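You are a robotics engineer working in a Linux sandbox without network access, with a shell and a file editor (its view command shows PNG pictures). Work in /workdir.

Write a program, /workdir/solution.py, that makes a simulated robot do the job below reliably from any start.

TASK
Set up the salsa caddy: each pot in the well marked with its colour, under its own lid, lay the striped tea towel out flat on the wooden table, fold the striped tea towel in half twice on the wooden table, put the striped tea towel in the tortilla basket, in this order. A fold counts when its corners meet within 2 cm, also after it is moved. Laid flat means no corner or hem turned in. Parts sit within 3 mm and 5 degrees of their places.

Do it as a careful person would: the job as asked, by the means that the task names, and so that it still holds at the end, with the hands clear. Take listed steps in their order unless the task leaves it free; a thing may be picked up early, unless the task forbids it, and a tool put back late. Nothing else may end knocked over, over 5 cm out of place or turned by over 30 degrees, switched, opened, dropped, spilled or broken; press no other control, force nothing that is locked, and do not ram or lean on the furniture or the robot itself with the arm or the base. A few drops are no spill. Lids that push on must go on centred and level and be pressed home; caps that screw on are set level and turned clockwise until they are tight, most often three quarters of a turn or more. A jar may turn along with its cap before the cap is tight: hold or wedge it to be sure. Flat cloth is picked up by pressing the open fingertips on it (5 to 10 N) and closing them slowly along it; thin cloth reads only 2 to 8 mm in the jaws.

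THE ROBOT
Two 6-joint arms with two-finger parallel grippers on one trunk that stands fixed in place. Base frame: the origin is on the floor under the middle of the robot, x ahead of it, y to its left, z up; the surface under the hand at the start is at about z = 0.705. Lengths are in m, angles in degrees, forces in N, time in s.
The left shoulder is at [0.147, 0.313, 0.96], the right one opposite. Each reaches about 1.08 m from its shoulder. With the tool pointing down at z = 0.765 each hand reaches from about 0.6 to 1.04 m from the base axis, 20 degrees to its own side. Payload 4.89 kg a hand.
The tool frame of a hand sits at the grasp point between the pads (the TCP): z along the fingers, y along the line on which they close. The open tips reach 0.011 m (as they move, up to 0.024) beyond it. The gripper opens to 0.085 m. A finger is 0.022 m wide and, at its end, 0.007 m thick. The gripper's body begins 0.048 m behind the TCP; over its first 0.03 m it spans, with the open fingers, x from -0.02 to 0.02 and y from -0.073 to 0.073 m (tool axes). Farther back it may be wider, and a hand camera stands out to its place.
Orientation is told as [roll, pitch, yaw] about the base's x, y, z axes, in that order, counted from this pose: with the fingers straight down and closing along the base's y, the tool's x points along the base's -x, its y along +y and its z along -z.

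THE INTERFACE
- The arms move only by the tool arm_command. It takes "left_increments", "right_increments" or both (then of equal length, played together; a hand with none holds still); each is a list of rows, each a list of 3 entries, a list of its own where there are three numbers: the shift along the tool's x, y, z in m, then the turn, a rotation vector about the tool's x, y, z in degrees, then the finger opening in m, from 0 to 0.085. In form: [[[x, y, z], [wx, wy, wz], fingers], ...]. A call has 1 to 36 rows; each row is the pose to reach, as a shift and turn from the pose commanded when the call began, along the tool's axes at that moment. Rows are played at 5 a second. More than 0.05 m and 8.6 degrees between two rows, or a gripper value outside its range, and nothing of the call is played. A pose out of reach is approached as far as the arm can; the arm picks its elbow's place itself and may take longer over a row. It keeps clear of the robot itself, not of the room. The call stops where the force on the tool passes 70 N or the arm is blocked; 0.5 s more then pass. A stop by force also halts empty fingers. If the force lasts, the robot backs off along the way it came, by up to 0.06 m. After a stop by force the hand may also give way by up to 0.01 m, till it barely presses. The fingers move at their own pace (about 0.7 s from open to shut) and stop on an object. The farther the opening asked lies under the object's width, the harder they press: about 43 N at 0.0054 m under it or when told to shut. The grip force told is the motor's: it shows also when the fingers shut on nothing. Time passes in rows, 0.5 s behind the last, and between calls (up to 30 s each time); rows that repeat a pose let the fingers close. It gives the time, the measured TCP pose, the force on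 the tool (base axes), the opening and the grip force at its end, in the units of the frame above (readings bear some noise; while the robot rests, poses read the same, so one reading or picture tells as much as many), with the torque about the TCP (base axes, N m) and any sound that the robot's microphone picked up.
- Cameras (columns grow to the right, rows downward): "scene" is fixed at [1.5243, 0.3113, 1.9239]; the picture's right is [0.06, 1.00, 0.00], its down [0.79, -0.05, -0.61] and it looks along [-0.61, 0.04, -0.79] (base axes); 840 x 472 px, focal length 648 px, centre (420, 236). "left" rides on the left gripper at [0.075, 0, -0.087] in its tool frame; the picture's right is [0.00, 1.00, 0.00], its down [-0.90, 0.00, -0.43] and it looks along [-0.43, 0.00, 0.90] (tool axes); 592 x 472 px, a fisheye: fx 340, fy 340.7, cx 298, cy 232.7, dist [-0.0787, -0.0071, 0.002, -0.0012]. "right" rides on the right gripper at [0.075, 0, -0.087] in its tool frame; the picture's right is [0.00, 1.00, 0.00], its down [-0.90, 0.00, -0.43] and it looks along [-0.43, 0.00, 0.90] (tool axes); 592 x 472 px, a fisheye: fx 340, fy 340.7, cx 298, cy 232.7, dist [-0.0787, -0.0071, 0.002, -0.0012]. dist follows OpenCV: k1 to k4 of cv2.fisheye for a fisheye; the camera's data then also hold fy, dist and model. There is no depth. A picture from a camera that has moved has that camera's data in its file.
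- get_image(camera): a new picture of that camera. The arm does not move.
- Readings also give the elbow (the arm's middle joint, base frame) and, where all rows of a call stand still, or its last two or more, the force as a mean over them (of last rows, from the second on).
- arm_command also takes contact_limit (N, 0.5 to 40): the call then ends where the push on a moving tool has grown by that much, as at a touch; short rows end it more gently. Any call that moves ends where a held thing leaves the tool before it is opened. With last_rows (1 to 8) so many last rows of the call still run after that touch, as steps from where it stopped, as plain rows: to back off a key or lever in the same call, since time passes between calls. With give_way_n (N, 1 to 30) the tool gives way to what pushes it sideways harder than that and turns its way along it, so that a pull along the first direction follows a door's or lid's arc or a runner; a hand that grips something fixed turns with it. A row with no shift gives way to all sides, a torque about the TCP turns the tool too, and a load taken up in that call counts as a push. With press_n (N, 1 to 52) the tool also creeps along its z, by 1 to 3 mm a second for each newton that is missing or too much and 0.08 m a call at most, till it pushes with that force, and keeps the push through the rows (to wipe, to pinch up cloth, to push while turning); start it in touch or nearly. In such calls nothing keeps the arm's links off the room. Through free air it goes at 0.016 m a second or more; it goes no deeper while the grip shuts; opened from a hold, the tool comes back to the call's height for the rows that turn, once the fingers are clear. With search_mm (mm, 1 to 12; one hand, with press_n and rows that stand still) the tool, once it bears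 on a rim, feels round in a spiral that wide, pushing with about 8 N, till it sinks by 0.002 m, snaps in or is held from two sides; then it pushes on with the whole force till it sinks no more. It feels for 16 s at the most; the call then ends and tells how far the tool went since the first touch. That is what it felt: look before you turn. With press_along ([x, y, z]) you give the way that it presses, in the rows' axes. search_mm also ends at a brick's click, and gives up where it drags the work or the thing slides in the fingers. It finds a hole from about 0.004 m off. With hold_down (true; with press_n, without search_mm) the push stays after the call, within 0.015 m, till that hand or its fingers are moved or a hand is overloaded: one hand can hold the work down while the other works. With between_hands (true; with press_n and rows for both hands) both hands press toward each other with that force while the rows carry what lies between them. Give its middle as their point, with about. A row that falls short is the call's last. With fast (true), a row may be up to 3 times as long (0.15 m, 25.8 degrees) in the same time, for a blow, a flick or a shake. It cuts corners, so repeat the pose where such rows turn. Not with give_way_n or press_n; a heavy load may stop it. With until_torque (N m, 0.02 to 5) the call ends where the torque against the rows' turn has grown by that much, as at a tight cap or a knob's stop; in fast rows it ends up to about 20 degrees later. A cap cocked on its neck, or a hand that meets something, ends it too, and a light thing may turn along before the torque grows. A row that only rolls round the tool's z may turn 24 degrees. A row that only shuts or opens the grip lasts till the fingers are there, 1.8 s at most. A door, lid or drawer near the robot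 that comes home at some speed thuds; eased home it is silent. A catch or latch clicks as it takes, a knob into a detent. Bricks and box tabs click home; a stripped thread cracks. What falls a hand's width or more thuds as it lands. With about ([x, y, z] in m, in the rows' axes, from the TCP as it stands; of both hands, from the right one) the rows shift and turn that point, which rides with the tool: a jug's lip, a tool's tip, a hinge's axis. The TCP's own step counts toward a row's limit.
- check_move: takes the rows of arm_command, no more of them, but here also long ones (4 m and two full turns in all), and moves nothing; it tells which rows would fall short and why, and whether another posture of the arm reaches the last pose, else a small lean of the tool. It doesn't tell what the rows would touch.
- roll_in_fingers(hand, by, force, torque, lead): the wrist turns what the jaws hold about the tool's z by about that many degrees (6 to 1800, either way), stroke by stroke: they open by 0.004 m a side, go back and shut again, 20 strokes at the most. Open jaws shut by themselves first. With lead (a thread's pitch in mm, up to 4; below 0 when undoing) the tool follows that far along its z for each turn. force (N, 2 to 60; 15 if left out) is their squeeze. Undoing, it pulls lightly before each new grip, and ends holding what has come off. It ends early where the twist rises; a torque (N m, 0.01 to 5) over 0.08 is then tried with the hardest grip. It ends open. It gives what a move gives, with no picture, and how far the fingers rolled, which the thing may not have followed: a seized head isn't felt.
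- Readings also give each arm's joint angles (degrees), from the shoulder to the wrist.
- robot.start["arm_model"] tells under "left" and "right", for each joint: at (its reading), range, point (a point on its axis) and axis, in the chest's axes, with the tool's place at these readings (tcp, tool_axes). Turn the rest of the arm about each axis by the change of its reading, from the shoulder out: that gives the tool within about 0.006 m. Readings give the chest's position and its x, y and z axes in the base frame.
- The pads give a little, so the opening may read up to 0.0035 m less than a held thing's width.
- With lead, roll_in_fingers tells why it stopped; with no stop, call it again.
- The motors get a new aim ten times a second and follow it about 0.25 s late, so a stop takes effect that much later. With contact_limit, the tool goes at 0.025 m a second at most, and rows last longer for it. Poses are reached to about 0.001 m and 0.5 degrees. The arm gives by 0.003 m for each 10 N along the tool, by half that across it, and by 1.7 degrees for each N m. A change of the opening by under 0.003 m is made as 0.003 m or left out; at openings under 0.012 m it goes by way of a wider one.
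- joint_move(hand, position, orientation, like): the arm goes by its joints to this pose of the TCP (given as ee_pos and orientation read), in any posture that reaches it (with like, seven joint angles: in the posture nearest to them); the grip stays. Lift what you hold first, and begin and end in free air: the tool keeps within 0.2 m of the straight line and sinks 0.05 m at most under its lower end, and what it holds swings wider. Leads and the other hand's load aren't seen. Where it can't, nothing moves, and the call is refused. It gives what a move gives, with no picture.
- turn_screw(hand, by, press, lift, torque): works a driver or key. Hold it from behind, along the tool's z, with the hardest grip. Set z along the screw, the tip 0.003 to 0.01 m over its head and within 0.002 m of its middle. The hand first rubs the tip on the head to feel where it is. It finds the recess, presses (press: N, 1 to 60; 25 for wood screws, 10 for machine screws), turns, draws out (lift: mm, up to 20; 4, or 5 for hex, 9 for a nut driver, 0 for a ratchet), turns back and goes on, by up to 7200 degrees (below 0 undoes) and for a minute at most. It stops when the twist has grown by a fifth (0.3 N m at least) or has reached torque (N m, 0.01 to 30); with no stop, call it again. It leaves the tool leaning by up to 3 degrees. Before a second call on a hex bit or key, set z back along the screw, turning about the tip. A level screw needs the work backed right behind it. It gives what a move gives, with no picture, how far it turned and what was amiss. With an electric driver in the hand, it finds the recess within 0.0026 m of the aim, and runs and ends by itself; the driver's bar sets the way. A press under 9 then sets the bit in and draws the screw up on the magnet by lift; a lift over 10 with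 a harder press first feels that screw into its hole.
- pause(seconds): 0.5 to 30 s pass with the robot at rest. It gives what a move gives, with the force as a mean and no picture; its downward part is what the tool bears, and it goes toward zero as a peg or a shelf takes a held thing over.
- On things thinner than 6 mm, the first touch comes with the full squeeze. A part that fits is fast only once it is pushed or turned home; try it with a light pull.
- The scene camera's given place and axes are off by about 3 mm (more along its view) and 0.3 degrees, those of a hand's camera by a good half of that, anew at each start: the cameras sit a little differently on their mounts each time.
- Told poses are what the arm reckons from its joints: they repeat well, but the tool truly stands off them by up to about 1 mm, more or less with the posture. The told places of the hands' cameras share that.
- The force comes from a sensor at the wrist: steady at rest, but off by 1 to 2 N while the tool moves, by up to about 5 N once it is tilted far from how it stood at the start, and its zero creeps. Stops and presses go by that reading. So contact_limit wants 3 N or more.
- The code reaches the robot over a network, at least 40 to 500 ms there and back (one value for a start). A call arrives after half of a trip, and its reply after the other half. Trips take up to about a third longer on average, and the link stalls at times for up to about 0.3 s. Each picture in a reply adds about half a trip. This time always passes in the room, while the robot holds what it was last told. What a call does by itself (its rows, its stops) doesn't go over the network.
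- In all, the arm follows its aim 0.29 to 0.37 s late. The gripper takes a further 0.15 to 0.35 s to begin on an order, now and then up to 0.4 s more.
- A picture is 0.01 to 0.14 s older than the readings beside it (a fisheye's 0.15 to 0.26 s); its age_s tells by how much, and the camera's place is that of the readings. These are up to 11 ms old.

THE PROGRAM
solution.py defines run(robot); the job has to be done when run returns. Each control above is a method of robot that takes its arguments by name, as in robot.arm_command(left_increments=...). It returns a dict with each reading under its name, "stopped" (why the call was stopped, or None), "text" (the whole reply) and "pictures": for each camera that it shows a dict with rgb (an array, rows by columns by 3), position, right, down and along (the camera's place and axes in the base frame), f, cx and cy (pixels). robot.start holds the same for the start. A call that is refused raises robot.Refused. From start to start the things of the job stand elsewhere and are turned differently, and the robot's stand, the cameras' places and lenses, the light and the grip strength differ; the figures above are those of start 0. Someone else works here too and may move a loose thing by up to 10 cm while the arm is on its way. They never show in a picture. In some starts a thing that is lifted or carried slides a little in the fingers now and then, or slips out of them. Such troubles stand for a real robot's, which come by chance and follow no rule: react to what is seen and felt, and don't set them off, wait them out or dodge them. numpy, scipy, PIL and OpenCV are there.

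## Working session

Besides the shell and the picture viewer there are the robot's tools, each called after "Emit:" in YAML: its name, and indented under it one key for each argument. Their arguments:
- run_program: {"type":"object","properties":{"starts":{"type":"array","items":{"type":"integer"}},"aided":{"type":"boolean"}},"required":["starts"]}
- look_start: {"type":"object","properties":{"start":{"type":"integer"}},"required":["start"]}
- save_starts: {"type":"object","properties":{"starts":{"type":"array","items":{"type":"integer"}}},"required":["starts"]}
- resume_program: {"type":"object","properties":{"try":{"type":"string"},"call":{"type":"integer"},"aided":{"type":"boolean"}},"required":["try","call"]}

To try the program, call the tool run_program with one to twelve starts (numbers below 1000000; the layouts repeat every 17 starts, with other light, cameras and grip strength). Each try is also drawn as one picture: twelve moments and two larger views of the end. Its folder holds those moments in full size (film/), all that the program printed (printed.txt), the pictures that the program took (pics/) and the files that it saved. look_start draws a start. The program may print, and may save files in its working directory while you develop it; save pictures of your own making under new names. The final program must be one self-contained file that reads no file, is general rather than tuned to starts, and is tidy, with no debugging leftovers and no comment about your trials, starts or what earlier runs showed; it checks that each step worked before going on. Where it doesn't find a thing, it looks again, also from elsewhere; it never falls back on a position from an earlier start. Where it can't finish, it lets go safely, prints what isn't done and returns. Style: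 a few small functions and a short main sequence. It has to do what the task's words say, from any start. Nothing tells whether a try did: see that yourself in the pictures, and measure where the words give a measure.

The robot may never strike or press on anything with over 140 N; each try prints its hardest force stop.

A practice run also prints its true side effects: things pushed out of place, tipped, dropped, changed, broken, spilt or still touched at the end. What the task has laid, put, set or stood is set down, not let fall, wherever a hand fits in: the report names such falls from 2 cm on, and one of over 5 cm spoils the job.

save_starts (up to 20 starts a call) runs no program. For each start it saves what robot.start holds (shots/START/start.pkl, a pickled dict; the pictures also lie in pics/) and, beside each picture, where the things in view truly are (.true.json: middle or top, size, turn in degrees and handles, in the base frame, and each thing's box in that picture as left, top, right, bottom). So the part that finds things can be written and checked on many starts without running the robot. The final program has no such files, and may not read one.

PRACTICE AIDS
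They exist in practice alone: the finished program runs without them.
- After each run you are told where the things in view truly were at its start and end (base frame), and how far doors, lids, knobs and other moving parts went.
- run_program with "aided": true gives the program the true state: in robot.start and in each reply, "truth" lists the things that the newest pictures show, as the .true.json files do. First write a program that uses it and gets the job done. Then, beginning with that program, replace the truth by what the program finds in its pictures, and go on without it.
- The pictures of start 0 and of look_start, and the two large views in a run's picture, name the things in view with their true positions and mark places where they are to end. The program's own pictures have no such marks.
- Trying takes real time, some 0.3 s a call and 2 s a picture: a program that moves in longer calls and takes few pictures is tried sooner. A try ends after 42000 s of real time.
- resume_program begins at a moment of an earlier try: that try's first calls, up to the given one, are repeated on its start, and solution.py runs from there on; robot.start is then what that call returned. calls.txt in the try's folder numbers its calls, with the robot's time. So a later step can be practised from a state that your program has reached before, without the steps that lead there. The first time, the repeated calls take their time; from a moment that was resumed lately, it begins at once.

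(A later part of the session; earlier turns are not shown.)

```bash
cd /workdir; ls; wc -l src/*.py; cat dev/cfg.py dev/full.py dev/gaps.py dev/log.py; cat build.py
```

```text
build.py
dev
m.py
mock.py
montage.py
pics
runs
seq.py
shots
solution.py
src
start0
t1.py
t10.py
t11.py
t12.py
t13.py
t14.py
t15.py
t16.py
t17.py
t18.py
t19.py
t2.py
t20.py
t21.py
t22.py
t23.py
t24.py
t25.py
t26.py
t27.py
t28.py
t29.py
t3.py
t30.py
t31.py
t32.py
t33.py
t34.py
t35.py
t36.py
t37.py
t38.py
t39.py
t4.py
t40.py
t41.py
t42.py
t43.py
t44.py
t45.py
t46.py
t47.py
t48.py
t49.py
t5.py
t50.py
t51.py
t52.py
t53.py
t54.py
t6.py
t7.py
t8.py
t9.py
tr.py
v.py
viz
x.sh
z.py
zr.py
zs.py
zz.py
  165 src/10_geom.py
  109 src/20_arms.py
  133 src/30_ware.py
  158 src/40_salsa.py
  266 src/50_see_towel.py
  430 src/60_towel.py
   16 src/70_main.py
 1277 total

LIMIT = 9000
TOWEL_ONLY = lambda s: False
AGAIN = True

# dev wrapper: logs every call, reports truth at the checks; TOWEL_ONLY starts skip the pots; AGAIN repeats the towel
_run = run
def run(robot):
    robot = Logged(robot); report(robot)
    if TOWEL_ONLY(START): Salsa.set_up = Salsa.survey
    if AGAIN:
        once = Towel.put_away
        def put_away(self):
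            while True:
                once(self); print('ACCEPTED'); builtins.print('ok', end=' ')
                if time.time() - robot.t0 > LIMIT - 2700: return
                self.fetch(self.look_in_basket())
        Towel.put_away = put_away
    try: _run(robot)
    except TimeUp: builtins.print('TIME UP at', robot.n)

def towel_truth(robot): return (robot.things('striped tea towel') or [None])[0]
def gaps(robot):
    t = towel_truth(robot)
    if not t: return None
    c = np.array(t['own_corners']); d = lambda i, j: round(1000 * np.linalg.norm(c[i] - c[j]))
    return [d(0, 1), d(2, 3), d(0, 3), d(1, 2), d(0, 2), d(1, 3)]
def report(robot):
    global print
    plain = print
    def print(*a):
        plain(*a)
        if a and a[0] == 'GRIP' and a[1] == 2 and 'AGAIN' in globals(): robot.get_image(camera='right')
        if a and a[0] == 'FOLDED':
            g = gaps(robot); plain('   GAPS', g)
            if g: builtins.print(f"{'#%d ' % robot.n * (a[1] == 1)}{max(g[:2]) if a[1] == 1 else max(g)}", end=', ' if a[1] < 3 else '; ')
        if a and str(a[0]).startswith(('Stopped', 'The job')): builtins.print(*a)


import builtins, os, time
START = int(os.getcwd().split('start')[-1].split('_')[0]) if 'start' in os.getcwd().split('/')[-1] else -1
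def print(*a):
    with open('log.txt', 'a') as f: builtins.print(*a, file=f)
def r3(v, n=3): return np.round(np.asarray(v, float), n).tolist()
LIMIT = 3600
class TimeUp(Exception): pass
class Logged:
    def __init__(s, r): s.r = r; s.start = r.start; s.Refused = r.Refused; s.truth = {}; s.n = 0; s.last = None; s.t0 = time.time(); s.keep(r.start)
    def keep(s, r):
        if 'truth' in r: s.truth = r['truth']
    def things(s, n): return [t for t in s.truth if t['name'] == n]
    def tell(s):
        for t in s.things('striped tea towel'):
            line = f"   TOWEL {t['own_corners']} open {t['lies_open']} top {t['top_z']}".replace(', ', ',')
            if line != s.last: print(line); s.last = line
    def __getattr__(s, name):
        def call(**k):
            if time.time() - s.t0 > LIMIT: raise TimeUp
            r = getattr(s.r, name)(**k); s.n += 1; s.keep(r)
            if name == 'get_image':
                print(f"#{s.n} PIC {k['camera']}")
                if 'truth' in r:
                    import json; json.dump(r['truth'], open(f'truth{s.n:03d}.json', 'w'))
            else:
                for h in SIDE:
                    if h + '_increments' in k or name != 'arm_command':
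                        o = {a: b for a, b in k.items() if 'incr' not in a}
                        print(f"#{s.n} t={r['t']:.0f}/{time.time()-s.t0:.0f} {h[0]} {r[h+'_ee_pos']} o={r[h+'_orientation']} F={r[h+'_ft_force']} w={r[h+'_opening']} g={r[h+'_grasp_force']} {o or ''} {(r['stopped'] or '')[:150]}".replace(', ', ','))
            s.text = r.get('text'); s.tell()
            return r
        return call
import sys,glob
files=[f for f in sorted(glob.glob('src/*.py'))]+sys.argv[1:]
open('solution.py','w').write(''.join(open(f).read() for f in files))
compile(open('solution.py').read(),'solution.py','exec')
```

```bash
cd /workdir; cat src/10_geom.py src/20_arms.py src/70_main.py
```

```text
"""Set up the salsa caddy, then spread, fold and stow the striped tea towel."""
from collections import Counter, namedtuple
from copy import copy
from itertools import permutations, product

import cv2
import numpy as np
from scipy import ndimage
from scipy.optimize import least_squares
from scipy.spatial.transform import Rotation

SIDE = {'left': 1, 'right': -1}
UP = np.array([0.0, 0.0, 1.0])
WOOD = np.array([1.32, 1.0, 0.745])


class GiveUp(Exception):
    """A step cannot be finished."""


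# ---------------------------------------------------------------- geometry

def unit(v):
    return np.asarray(v, float) / (np.linalg.norm(v) + 1e-12)


def heading(v):
    return float(np.degrees(np.arctan2(v[1], v[0])))


def ray(angle):
    return np.array([np.cos(np.radians(angle)), np.sin(np.radians(angle))])


def wrap(angle, period=360.0, middle=0.0):
    return (angle - middle + period / 2) % period - period / 2 + middle


def at(xy, z):
    return np.array([xy[0], xy[1], z], float)


def turn(rotation_vector):
    return Rotation.from_rotvec(rotation_vector, degrees=True).as_matrix()


def chain(second, first):
    """One turn after another, all as rotation vectors."""
    return Rotation.from_matrix(turn(second) @ turn(first)).as_rotvec(degrees=True)


def lean_between(a, b):
    """The shortest turn from one direction to another, as a rotation vector."""
    return unit(np.cross(a, b)) * np.degrees(np.arctan2(np.linalg.norm(np.cross(a, b)), np.dot(a, b)))


def tool(yaw=0.0, roll=0.0, pitch=0.0):
    """Tool axes for an orientation as the robot tells it."""
    return Rotation.from_euler('xyz', [roll, pitch, yaw], degrees=True).as_matrix() @ np.diag([-1.0, 1.0, -1.0])


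def project(picture, points):
    """Pixels (column, row) of points of the base frame."""
    axes = np.array([picture['right'], picture['down'], picture['along']], float)
    local = (np.asarray(points, float) - picture['position']) @ axes.T
    across = np.hypot(local[..., 0], local[..., 1]) + 1e-9
    angle = np.minimum(np.arctan2(across, local[..., 2]), 1.35)
    if picture.get('model') == 'fisheye':
        radius = angle * np.polyval([*picture['dist'][::-1], 1.0], angle ** 2)
    else:
        radius = np.tan(angle)
    return np.stack([picture['cx'] + picture['f'] * radius * local[..., 0] / across,
                     picture['cy'] + picture.get('fy', picture['f']) * radius * local[..., 1] / across], -1)


def onto_level(picture, points, z):
    """Where the lines of sight through some points meet the level z."""
    eye = np.array(picture['position'], float)
    return eye[:2] + (points[..., :2] - eye[:2]) * ((z - eye[2]) / (points[..., 2:] - eye[2]))


def unhidden(picture, pixels):
    """Which pixels show the room rather than the camera's rim or the open fingers."""
    u, v = pixels[..., 0], pixels[..., 1]
    rows, columns = picture['rgb'].shape[:2]
    inside = (u > 1) & (v > 1) & (u < columns - 2) & (v < rows - 2)
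    if picture.get('model') != 'fisheye':
        return inside
    u, v = np.abs(u - picture['cx']), v - picture['cy']
    return inside & (np.hypot(u, v) < 292) & ((v < 34) | ((u < 88) & (v < 170)) | (v < 34 + 0.9 * (u - 160)) & (v < 95))


def colour_gains(picture):
    """The gains for red, green and blue that give the wood in a picture its usual hue."""
    r, g, b = picture['rgb'].reshape(-1, 3).T + 1.0
    wood = (r > np.maximum(110, 1.25 * b)) & (g < 250)
    if np.sum(wood & (r < 250)) < 2000:
        return np.ones(3)
    return WOOD / [np.median((r / g)[wood & (r < 250)]), 1, np.median((b / g)[wood])]


def balanced(picture, gains):
    """The picture without its colour cast; overexposed red is restored from green and blue as it would be on wood."""
    r, g, b = np.moveaxis(picture['rgb'] * gains, -1, 0)
    restored = np.minimum(g + np.clip(1.25 * (g - b), 0, 0.32 * g), 255)
    return dict(picture, rgb=np.float32(np.dstack([np.maximum(r, restored * (picture['rgb'][..., 0] > 250)), g, b]).clip(0, 255)))


def sample(picture, points):
    """Colours that a picture shows at a sheet of points, and where it shows any."""
    pixels = project(picture, points).astype(np.float32)
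    colours = cv2.remap(picture['rgb'], pixels[..., 0], pixels[..., 1], cv2.INTER_LINEAR)
    return colours.astype(np.float32) + 1, unhidden(picture, pixels)


class Grid:
    """A level raster: rows run along x, columns along y."""

    def __init__(self, x, y, cell):
        self.cell, self.origin = cell, np.array([x[0], y[0]])
        self.xy = np.stack(np.meshgrid(np.arange(*x, cell), np.arange(*y, cell), indexing='ij'), -1)

    @classmethod
    def around(cls, xy, half, cell):
        return cls((xy[0] - half, xy[0] + half), (xy[1] - half, xy[1] + half), cell)

    def points(self, z):
        return np.dstack([self.xy, np.full(self.xy.shape[:2], z)])

    def read(self, image, xy):
        index = (np.asarray(xy) - self.origin) / self.cell
        return ndimage.map_coordinates(image.astype(np.float32), np.moveaxis(np.atleast_2d(index), -1, 0), order=1)

    def blur(self, image, sigma):
        return ndimage.gaussian_filter(image.astype(np.float32), sigma / self.cell)

    def depth(self, mask):
        """The distance to the mask's border, negative outside it."""
        inside, outside = (cv2.distanceTransform(np.pad(m, 1, constant_values=edge).astype(np.uint8), cv2.DIST_L2, 5)
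                           for m, edge in ((mask, False), (~mask, True)))
        return (np.where(inside > 0, inside - 0.5, 0.5 - outside))[1:-1, 1:-1] * self.cell

    def border(self, mask):
        """Points along the mask's outer borders."""
        contours, _ = cv2.findContours(mask.astype(np.uint8), cv2.RETR_EXTERNAL, cv2.CHAIN_APPROX_NONE)
        return self.origin + np.vstack([c[:, 0, ::-1] for c in contours] + [np.zeros((0, 2))]) * self.cell

    def morph(self, mask, operation, diameter):
        size = int(round(diameter / self.cell)) | 1
        kernel = cv2.getStructuringElement(cv2.MORPH_ELLIPSE, (size, size))
        padded = np.pad(mask.astype(np.uint8), size)
        return cv2.morphologyEx(padded, operation, kernel)[size:-size, size:-size] > 0


def parts(mask):
    labels, count = ndimage.label(mask)
    return [labels == k for k in range(1, count + 1)]


def biggest(mask, weight=None):
    """The connected part of a mask that has the most weight."""
    labels, count = ndimage.label(mask)
    if not count:
        return mask
    return labels == 1 + np.argmax(ndimage.sum(mask if weight is None else weight, labels, range(1, count + 1)))


# ---------------------------------------------------------------- the arms

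OPEN = 0.085
To = namedtuple('To', 'position yaw opening lean', defaults=(None, None, None, None))
To.__doc__ = """A waypoint. What is None stays as it is; without a lean the hand leans just enough to reach."""


def lean_to_reach(hand, position):
    """The least outward lean (a rotation vector) that brings a position within the arm's reach."""
    outward = position[:2] - (0.06, 0.42 * SIDE[hand])
    radius = np.sqrt(max(outward @ outward - 0.134 ** 2, 0))
    for angle in range(0, 61):
        cos, sin = ray(angle)
        if np.hypot(radius - 0.242 * sin - 0.1 * cos, position[2] + 0.242 * cos - 0.1 * sin - 0.96) < 0.8:
            break
    return angle * at(ray(heading(outward) - 90), 0)


class Arms:
    """Plays waypoints on one arm or both and keeps the latest readings."""

    def __init__(self, robot):
        self.robot, self.now = robot, dict(robot.start)
        self.aim = {hand: self.measured(hand, min(self.opening(hand), OPEN)) for hand in SIDE}
        self.gains = {hand: colour_gains(robot.start['pictures'][hand]) for hand in SIDE}

    def position(self, hand):
        return np.array(self.now[hand + '_ee_pos'], float)

    def force(self, hand):
        return np.array(self.now[hand + '_ft_force'], float)

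    def moment(self, hand):
        return np.array(self.now[hand + '_moment'], float)

    def opening(self, hand):
        return self.now[hand + '_opening']

    def axes(self, hand):
        roll, pitch, yaw = self.now[hand + '_orientation']
        return tool(yaw, roll, pitch)

    def measured(self, hand, opening):
        """The pose that the arm must be aiming at, from where it stands and how hard it pushes."""
        axes = self.axes(hand)
        lean = lean_between(-UP, axes[:, 2])
        push = max(0.0, -self.force(hand) @ axes[:, 2])
        position = self.position(hand) + axes[:, 2] * 0.0003 * push * (push > 2.5)
        return To(position, heading(turn(-lean) @ -axes[:, 0]), opening, lean)

    def rows(self, ways, step):
        """The same number of poses for each hand, so that the hands pass their waypoints together."""
        rows, last = {hand: [] for hand in ways}, {hand: self.aim[hand] for hand in ways}
        for index in range(max(map(len, ways.values()))):
            goals, count = {}, 1
            for hand, way in ways.items():
                goal, old = way[index] if index < len(way) else To(), last[hand]
                if goal.position is not None and goal.lean is None:
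                    goal = goal._replace(lean=lean_to_reach(hand, np.asarray(goal.position)))
                goals[hand] = goal = To(*(o if g is None else np.asarray(g, float) for o, g in zip(old, goal)))
                angle = np.hypot(goal.yaw - old.yaw, np.linalg.norm(goal.lean - old.lean))
                count = max(count, int(np.ceil(max(np.linalg.norm(goal.position - old.position) / step, angle / 8))))
            for hand, goal in goals.items():
                rows[hand] += [To(*(o + (g - o) * k / count for o, g in zip(last[hand], goal)))
                               for k in range(1, count + 1)]
            last = goals
        return rows

    def increments(self, hand, poses):
        start = self.aim[hand]
        back = (turn(start.lean) @ tool(start.yaw)).T
        return [[(back @ (pose.position - start.position)).tolist(),
                 Rotation.from_matrix(back @ turn(pose.lean) @ tool(pose.yaw)).as_rotvec(degrees=True).tolist(),
                 float(np.clip(pose.opening, 0, OPEN))] for pose in poses]

    def move(self, ways, step=0.045, **options):
        """Play {hand: waypoints}; tells why the move stopped early, if it did."""
        rows = self.rows(ways, step)
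        for first in range(0, max(map(len, rows.values())), 36):
            part = {hand: poses[first:first + 36] for hand, poses in rows.items()}
            try:
                reply = self.robot.arm_command(**{hand + '_increments': self.increments(hand, poses)
                                                  for hand, poses in part.items()}, **options)
            except self.robot.Refused as refusal:
                print('REFUSED', refusal)
                return f'refused: {refusal}'
            self.now.update(reply)
            stopped = reply['stopped']
            for hand, poses in part.items():
                found = self.measured(hand, poses[-1].opening)
                astray = np.linalg.norm(found.position - poses[-1].position)
                self.aim[hand] = found if astray > 0.0025 or reply['stopped'] or 'press_n' in options else poses[-1]
                if astray > 0.02 and not options:
                    stopped = stopped or 'fell short'
            if stopped:
                return stopped
        return None

    def toward(self, hand, position):
        """The waypoint that shifts the hand without turning it."""
        return To(position, lean=self.aim[hand].lean)

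    def above(self, hand, rise):
        return self.toward(hand, self.aim[hand].position + rise * UP)

    def picture(self, hand):
        return balanced(self.robot.get_image(camera=hand)['pictures'][hand], self.gains[hand])


# ---------------------------------------------------------------- the job

def run(robot):
    arms, todo = Arms(robot), ['set up the salsa caddy', 'lay out, fold and stow the tea towel']
    try:
        arms.move({'right': [To([0.45, -0.25, 1.1], 0)], 'left': [To([0.575, 0.58, 1.05], 0)]})
        salsa = Salsa(arms)
        salsa.set_up()
        todo.pop(0)
        Towel(arms, salsa.caddy).put_away()
        print('The job is done.')
    except GiveUp as reason:
        print(f"Stopped because {reason}. Not done: {'; '.join(todo)}.")
    arms.move({hand: [arms.above(hand, max(1.05 - arms.position(hand)[2], 0))] for hand in SIDE})
```

```bash
cd /workdir; cat src/50_see_towel.py
```

```text
# ---------------------------------------------------------------- seeing the towel and its surroundings

LONG, WIDE, WHITE_HEM = 0.434, 0.311, 0.0105         # one long hem is white, the other is a stripe
BASKET, BASKET_RIM = np.array([0.214, 0.278]), TABLE + 0.036
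Box = namedtuple('Box', 'middle angle size')       # a level rectangle; size is along the angle and across it
Tip = namedtuple('Tip', 'point inward along across flaw bulk')
Tip.__doc__ = """A tip of the outline with its ways into the cloth. The flaw is under 1 for a flat corner of the towel;
the bulk is the share of its surroundings that the cloth covers."""
Hem = namedtuple('Hem', 'right left side')         # side is 1 if the cloth lies toward the robot


class Lost(Exception):
    """The towel is not where, or not as, it should be."""


def warmth(rgb):
    """About 0 for white, 0.5 to 1 for wood, more for the stripes."""
    return ndimage.gaussian_filter(np.log(rgb[..., 0] / rgb[..., 2]), 0.6)


def corners_of(box):
    return box.middle + (np.array([(-1, -1), (1, -1), (1, 1), (-1, 1)]) * box.size / 2) @ [ray(box.angle), ray(box.angle + 90)]


def find_table_edge(picture):
    """The x at which the bright, warm table top begins."""
    x, y, _ = picture['position']
    grid = Grid((x - 0.135, x + 0.05), (y - 0.2, y + 0.2), 0.001)
    rgb, seen = sample(picture, grid.points(TABLE))
    wood = warmth(rgb) + np.log(rgb[..., 0])
    steps = np.median((wood[6:] - wood[:-6]) * seen[:-6], 1)
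    return grid.xy[3 + steps.argmax(), 0, 0] if steps.max() > 0.25 else None


def find_basket(picture, near):
    """The basket by its walls, which are yellower than all around them, or None."""
    grid, best = Grid.around((0, 0), 0.3, 0.003), (0.03, None)
    sizes = [tuple(np.rint((BASKET[::-1] + margin) / grid.cell).astype(int) | 1) for margin in (-0.018, 0.012, 0.042)]
    for angle in np.arange(-36, 37, 1.5):
        xy = near + grid.xy @ np.array([ray(angle), ray(angle + 90)])
        rgb, seen = sample(picture, np.dstack([xy, np.full(xy.shape[:2], BASKET_RIM)]))
        yellow = np.log(rgb[..., 1] ** 2 / rgb[..., 0] / rgb[..., 2])
        yellow = np.clip(yellow - np.median(yellow[seen]), 0, 0.1) * seen
        sums = [cv2.boxFilter(yellow, -1, size, normalize=False) for size in sizes]
        walls, ground = np.diff(sums, axis=0) / np.diff(np.prod(sizes, 1))[:, None, None]
        if np.max(walls - ground) > best[0]:
            best = np.max(walls - ground), Box(xy[np.unravel_index(np.argmax(walls - ground), walls.shape)], angle, BASKET)
    return best[1]


def find_step(picture, point, way, width):
    """The sharpest edge about a point that crosses a direction, rather one that leads into the white."""
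    offsets = np.arange(-0.016, 0.016, 0.0005)
    xy = point + offsets[:, None, None] * way + np.linspace(-width, width, 17)[:, None] * ray(heading(way) + 90)
    whiteness = np.log(sample(picture, np.dstack([xy, np.full(xy.shape[:2], TABLE + 0.002)]))[0][..., 2] + 30)
    steps = whiteness[6:] - whiteness[:-6]
    score = ndimage.gaussian_filter(np.maximum(steps, -0.5 * steps).mean(1), 1.5)
    print('   STEP', r3(offsets[3 + score.argmax()], 4), r3(score.max(), 2))
    if score.max() < 0.12:
        raise Lost
    return point + offsets[3 + score.argmax()] * way


class Cloth:
    """The towel's white bands in one steep picture, with the stripes between them."""

    def __init__(self, picture, grid, z=TABLE + 0.002):
        self.rgb, self.seen = sample(picture, grid.points(z))
        self.grid, self.z, self.warm = grid, z, warmth(self.rgb)
        self.white = self.white_bands(self.rgb, self.seen)
        body = ndimage.binary_fill_holes(grid.morph(self.white, cv2.MORPH_CLOSE, 0.022))
        self.cover(body & grid.morph(biggest(grid.morph(body, cv2.MORPH_OPEN, 0.016)), cv2.MORPH_DILATE, 0.014), self.white)
        rows, columns = np.gradient(grid.blur(self.warm, 0.002))
        self.grain = -(rows + 1j * columns) ** 2 * (self.depth > 0.004)      # twice the stripes' direction
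        self.lay = np.arctan2(grid.blur(self.grain.imag, 0.01), grid.blur(self.grain.real, 0.01))
        self.white_depth = grid.depth(self.white & self.mask)

    def cover(self, mask, sharp):
        """Take a mask as the cloth; its rim counts where it is sharp."""
        self.mask, self.points, self.depth = mask, self.grid.xy[mask], self.grid.depth(mask)
        self.area, self.rim = len(self.points) * self.grid.cell ** 2, mask & sharp & (self.depth < self.grid.cell)

    def resembling(self, part):
        """Where the picture looks more like a part of the cloth than like the ground around it."""
        colour = np.log(self.rgb)
        cloth, ground = colour[part & (self.depth > 0.004)], colour[self.seen & (np.abs(self.depth + 0.022) < 0.008)]
        if min(len(cloth), len(ground)) < 50:
            return np.zeros_like(part)
        contrast = cloth.mean(0) - ground.mean(0)
        weights = np.linalg.solve(np.cov(cloth.T) + np.cov(ground.T) + 1e-4 * np.eye(3), contrast)
        return (colour - ground.mean(0)) @ weights > 0.6 * contrast @ weights

    def whole(self, layered=False):
        """The cloth with a stripe that runs along its rim and, if it lies in layers, with the hems that stick out."""
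        grid, whole, fringe = self.grid, copy(self), self.resembling(self.white_depth < -0.003)
        fringe = (fringe | self.resembling(self.white)) & (self.depth > -0.04) if layered else fringe & (self.depth > -0.016)
        whole.cover(biggest(grid.morph(grid.morph(self.mask | fringe, cv2.MORPH_CLOSE, 0.006), cv2.MORPH_OPEN, 0.006)), True)
        return whole

    def white_bands(self, rgb, seen):
        """Grow the surely white up to sharp edges; glare fades softly into the wood and so stays out."""
        grid, blue = self.grid, rgb[..., 2]
        ground = ndimage.grey_closing(self.warm, size=2 * [int(0.07 / grid.cell)])
        sure = seen & (ground - self.warm > 0.5) & (blue > 1.25 * np.median(blue[seen]))
        sure &= biggest(grid.morph(grid.morph(sure, cv2.MORPH_CLOSE, 0.022), cv2.MORPH_OPEN, 0.02))
        if not sure.any():
            return sure
        excess, dim = self.warm - np.median(self.warm[sure]), blue / np.median(blue[sure])
        beside_edge = grid.morph(ndimage.gaussian_gradient_magnitude(self.warm, 1) > 0.07, cv2.MORPH_DILATE, 0.012)
        seeds = np.where(sure & beside_edge & (np.abs(excess) < 0.07), 1, 2 * (~seen | (np.abs(excess - 0.1) > 0.32) | (dim < 0.45)))
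        image = np.uint8(np.clip(np.dstack([60 + 200 * excess, 100 * dim, 0 * dim]), 0, 255))
        labels = cv2.watershed(np.pad(image, ((1, 1), (1, 1), (0, 0))), np.pad(seeds.astype(np.int32), 1))[1:-1, 1:-1]
        return (labels == 1) | (labels < 0) & (excess < 0.35)

    def inside(self, xy):
        return self.grid.read(self.depth, xy)

    def tips(self):
        hull = cv2.approxPolyDP(cv2.convexHull(np.float32(1000 * self.points)), 6, True)[:, 0].astype(float) / 1000
        return [self.tip_at(point) for point in hull]

    def tip_at(self, point):
        """One of the towel's corners has two straight edges that meet squarely, one of them along the stripes."""
        distance = np.linalg.norm(self.grid.xy - point, axis=-1)
        inward, bulk = unit(self.grid.xy[self.mask & (distance < 0.05)].mean(0) - point), self.mask[distance < 0.05].mean()
        grain = self.grain[distance < 0.08].sum()
        rim = self.grid.xy[self.rim & (distance > 0.02) & (distance < 0.08)]
        edges = [rim[side * (rim - point) @ ray(heading(inward) + 90) > 0] for side in (1, -1)]
        if min(map(len, edges)) < 10:
            return Tip(point, inward, inward, inward, 9.0, bulk)
        ways, normals = np.array([np.linalg.svd(edge - edge.mean(0))[2] for edge in edges]).swapaxes(0, 1)
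        apex = np.linalg.lstsq(normals, [edge.mean(0) @ normal for edge, normal in zip(edges, normals)], rcond=None)[0]
        along, across = sorted((way * np.sign(way @ inward) for way in ways), key=lambda way: abs(wrap(2 * heading(way) - np.degrees(np.angle(grain)))))
        flaw = max(np.linalg.norm(self.points - apex, axis=1).min() / 0.008, abs(along @ across) / 0.25,
                   max(np.std(edge @ normal) for edge, normal in zip(edges, normals)) / 0.0027,
                   abs(wrap(2 * heading(along) - np.degrees(np.angle(grain)))) / 25)
        return Tip(apex if flaw < 2 else point, inward, along, across, flaw, bulk)

    def pinch_spot(self, point, angles, margin):
        """The place nearest to a point where both fingertips rest on cloth, and the line along which they close."""
        spots = Grid.around(point, 0.09, 0.002).xy.reshape(-1, 2)
        best = (np.inf, None, None)
        for angle in angles:
            tips = np.array(list(product((-0.0235, 0, 0.0235), (-0.008, 0.008)))) @ [ray(angle), ray(angle + 90)]
            cost = np.linalg.norm(spots - point, axis=1) + 5 * np.maximum(margin - self.inside(spots[:, None] + tips).min(1), 0)
            best = min(best, (cost.min(), spots[cost.argmin()], angle), key=lambda choice: choice[0])
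        return best[1:]

    def stripes(self, xy, reach=0.04):
        """The heading of the stripes about a point."""
        return np.degrees(np.angle(self.grain[np.linalg.norm(self.grid.xy - xy, axis=-1) < reach].sum())) / 2

    def parallel(self, angle):
        """1 where the stripes run at this heading, -1 where they run across it."""
        return np.cos(self.lay - np.radians(2 * angle))

    def long_bands(self):
        """The middle lines, from right to left, of the white bands that show for nearly the towel's length."""
        across, along = np.moveaxis(Grid((-0.24, 0.24), (-0.3, 0.3), 0.003).xy[..., None], 2, 0)
        runs, bands = [], []
        for angle, bend in product(range(30, 151, 3), (-0.5, 0, 0.5)):
            xy = self.points.mean(0) + along * ray(angle) + (across + bend * along ** 2) * ray(angle + 90)
            inside = self.grid.read(np.minimum(1000 * self.white_depth - 1.5, self.parallel(angle) - 0.3), xy) > 0
            labels, _ = ndimage.label(inside, [[0, 0, 0], [1, 1, 1], [0, 0, 0]])
            runs += [xy[run][0] for run in ndimage.find_objects(labels) if run[1].stop - run[1].start > 100]
        for run in sorted(runs, key=len, reverse=True):
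            if all(np.linalg.norm(band - run[len(run) // 2], axis=1).min() > 0.025 for band in bands):
                shifts = np.outer(np.linspace(-0.016, 0.016, 17), ray(heading(run[-1] - run[0]) + 90))
                middle = shifts[self.grid.read(self.white_depth, run[:, None] + shifts).argmax(1)]
                bands.append(run + ndimage.median_filter(middle, (21, 1)))
        return bands

    def long_hems(self):
        """Where to pinch the long hems that lie on top: in their outermost white band, near its ends. Those with
        flat corners come first, and of these the far one, since drawing the towel over the table's edge smooths it."""
        hems, tips = [], self.tips()
        for band in self.long_bands():
            angle = heading(band[-1] - band[0])
            across, neighbour = ray(angle + 90), (self.parallel(angle) > 0.6) & (self.white_depth > 0.009)
            beside = [self.grid.read(neighbour, band + np.array([0.04, 0.05])[:, None, None] * side * across).max(0).mean() for side in (1, -1)]
            if min(beside) > 0.3 or max(beside) < 0.45:
                continue
            side, spots = np.sign(beside[0] - beside[1]), []
            merit = min(0.003 * len(band), 0.41) + 0.008 * side
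            for end, inward in ((band[0], ray(angle)), (band[-1], -ray(angle))):
                spot = end + 0.03 * inward - 0.014 * side * across
                tip = min(tips, key=lambda tip: np.linalg.norm(tip.point - end))
                if np.linalg.norm(tip.point - end) < 0.06:
                    spot += inward * min((tip.point - end) @ inward, 0)
                    merit += 0.08 * (2 - np.clip(tip.flaw, 1, 2))
                spots.append(self.pinch_spot(spot, [angle], 0.004)[0])
            hems.append((merit, Hem(*spots, side)))
        return [hem for _, hem in sorted(hems, key=lambda pair: -pair[0])]

    def box(self):
        """The least rectangle around the outline, its first size more along x."""
        middle, size, angle = cv2.minAreaRect(np.float32(1000 * self.points))
        return Box(np.array(middle) / 1000, wrap(angle, 90), np.array(size)[::1 if abs(wrap(angle, 180)) < 45 else -1] / 1000)

    def corners(self):
        """The tips nearest to the corners of the box."""
        return [self.tip_at(self.points[np.linalg.norm(self.points - xy, axis=1).argmin()]) for xy in corners_of(self.box())]

    def unevenness(self):
        """Under 1 if the towel lies flat: it has its full size, and no corner or hem is turned in."""
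        corners = self.corners()
        a, b, c, d = (corner.point for corner in corners)
        sides = np.linalg.norm([b - a, c - d, d - a, c - b], axis=1)
        return max(*(corner.flaw / 1.15 for corner in corners), *np.abs(sides - (WIDE, WIDE, LONG, LONG)) / 0.014,
                   (1 - self.area / WIDE / LONG) / 0.035)

    def measures(self, size, slack=0.02):
        """Whether the outline is a well filled rectangle of about this size."""
        found = self.box().size if self.area else np.zeros(2)
        return np.abs(found - size - 0.004).max() < slack and self.area > 0.9 * found.prod()

    def dog_ears(self):
        """The corners of the box that a towel which otherwise lies flat leaves bare."""
        if not self.measures(np.array([WIDE, LONG])):
            return []
        return [xy for xy, tip in zip(corners_of(self.box()), self.corners())
                if tip.flaw > 1.15 and 0.007 < np.linalg.norm(self.points - xy, axis=1).min() < 0.04]

    def halving_line(self, insets=(0, 0)):
        """Two points, near its ends, of the line that runs away from the robot and halves the cloth."""
        axes = np.array([ray(self.box().angle), ray(self.box().angle + 90)])
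        along, across = axes @ self.points.T
        core = along[np.abs(across - across.mean()) < 0.025]
        ends = np.percentile(core, 0.5) + insets[0], np.percentile(core, 99.5) - insets[1]
        return np.array([(end, (np.max(section) + np.min(section)) / 2) for end in ends
                         for section in [across[np.abs(along - end) < 0.022]]]) @ axes

    def white_side(self):
        """The way from the stripe's edge that halves the towel into the white beside it."""
        box = self.box()
        along, across = [ray(box.angle), ray(box.angle + 90)] @ (self.grid.xy[self.white & self.mask] - box.middle).T
        offsets = across[along > 0] - np.percentile(across[along > 0], (0.5, 99.5)).mean()
        return ray(box.angle + 90) * np.sign(offsets[np.abs(offsets) < 0.024].mean())

    def first_band(self, y):
        """The x at which the nearest white band of full width begins, behind a stripe of full width."""
        xs = self.points[:, 0].min() + np.arange(-0.015, 0.09, 0.001)
        white = self.grid.read(self.white, np.stack(np.meshgrid(xs, y + np.linspace(-0.003, 0.003, 7)), -1)).mean(0) > 0.5
        for run, in ndimage.find_objects(ndimage.label(white)[0]):
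            if 29 < run.stop - run.start < 43 and not white[run.start - 8:run.start].any():
                return xs[run.start]
        return xs[-1]

    def corner_gap(self, aslant, hem):
        """How far apart the four corners of the folded towel lie. The outline shows those that stick out. The uppermost
        lies a hem's width before the first white band, whose end a picture taken aslant shows as a fine dark line."""
        corners = [self.points[np.argmin(self.points @ ray(self.box().angle + angle))] for angle in (13, 70)]
        x = self.first_band(corners[1][1] + 0.025) + 0.014
        rim = self.points[np.abs(self.points[:, 0] - x) < 0.006, 1].min(initial=corners[1][1] + 0.03)
        ys, along = rim + np.arange(0.045, -0.01, -0.0005), np.linspace(-0.006, 0.006, 13)
        blue = [sample(aslant, np.dstack(np.broadcast_arrays(x + along, ys[:, None] + slant * along, self.z + 0.002)))[0][..., 2]
                for slant in np.linspace(-0.3, 0.3, 7)]
        drops = np.log(np.mean(blue, 2)[:, :-3] / np.mean(blue, 2)[:, 3:]).max(0)
        edges = ys[:-3][(drops > 0.09) & (drops == ndimage.maximum_filter1d(drops, 7))]
        print('     line', r3(edges - rim), r3(drops[(drops > 0.04) & (drops == ndimage.maximum_filter1d(drops, 7))], 2))
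        y = rim + (np.ptp(edges) if len(edges) else 0.03)
        corners += [(self.first_band(y + 0.005) - 0.0095 - hem, end) for end in (y, (y + rim) / 2)]
        print('   CORNERS', r3(np.array(corners) - corners[0])); global DBG; DBG = corners, self
        return max(np.hypot(*np.subtract(a, b)) for a, b in product(corners, corners))
```

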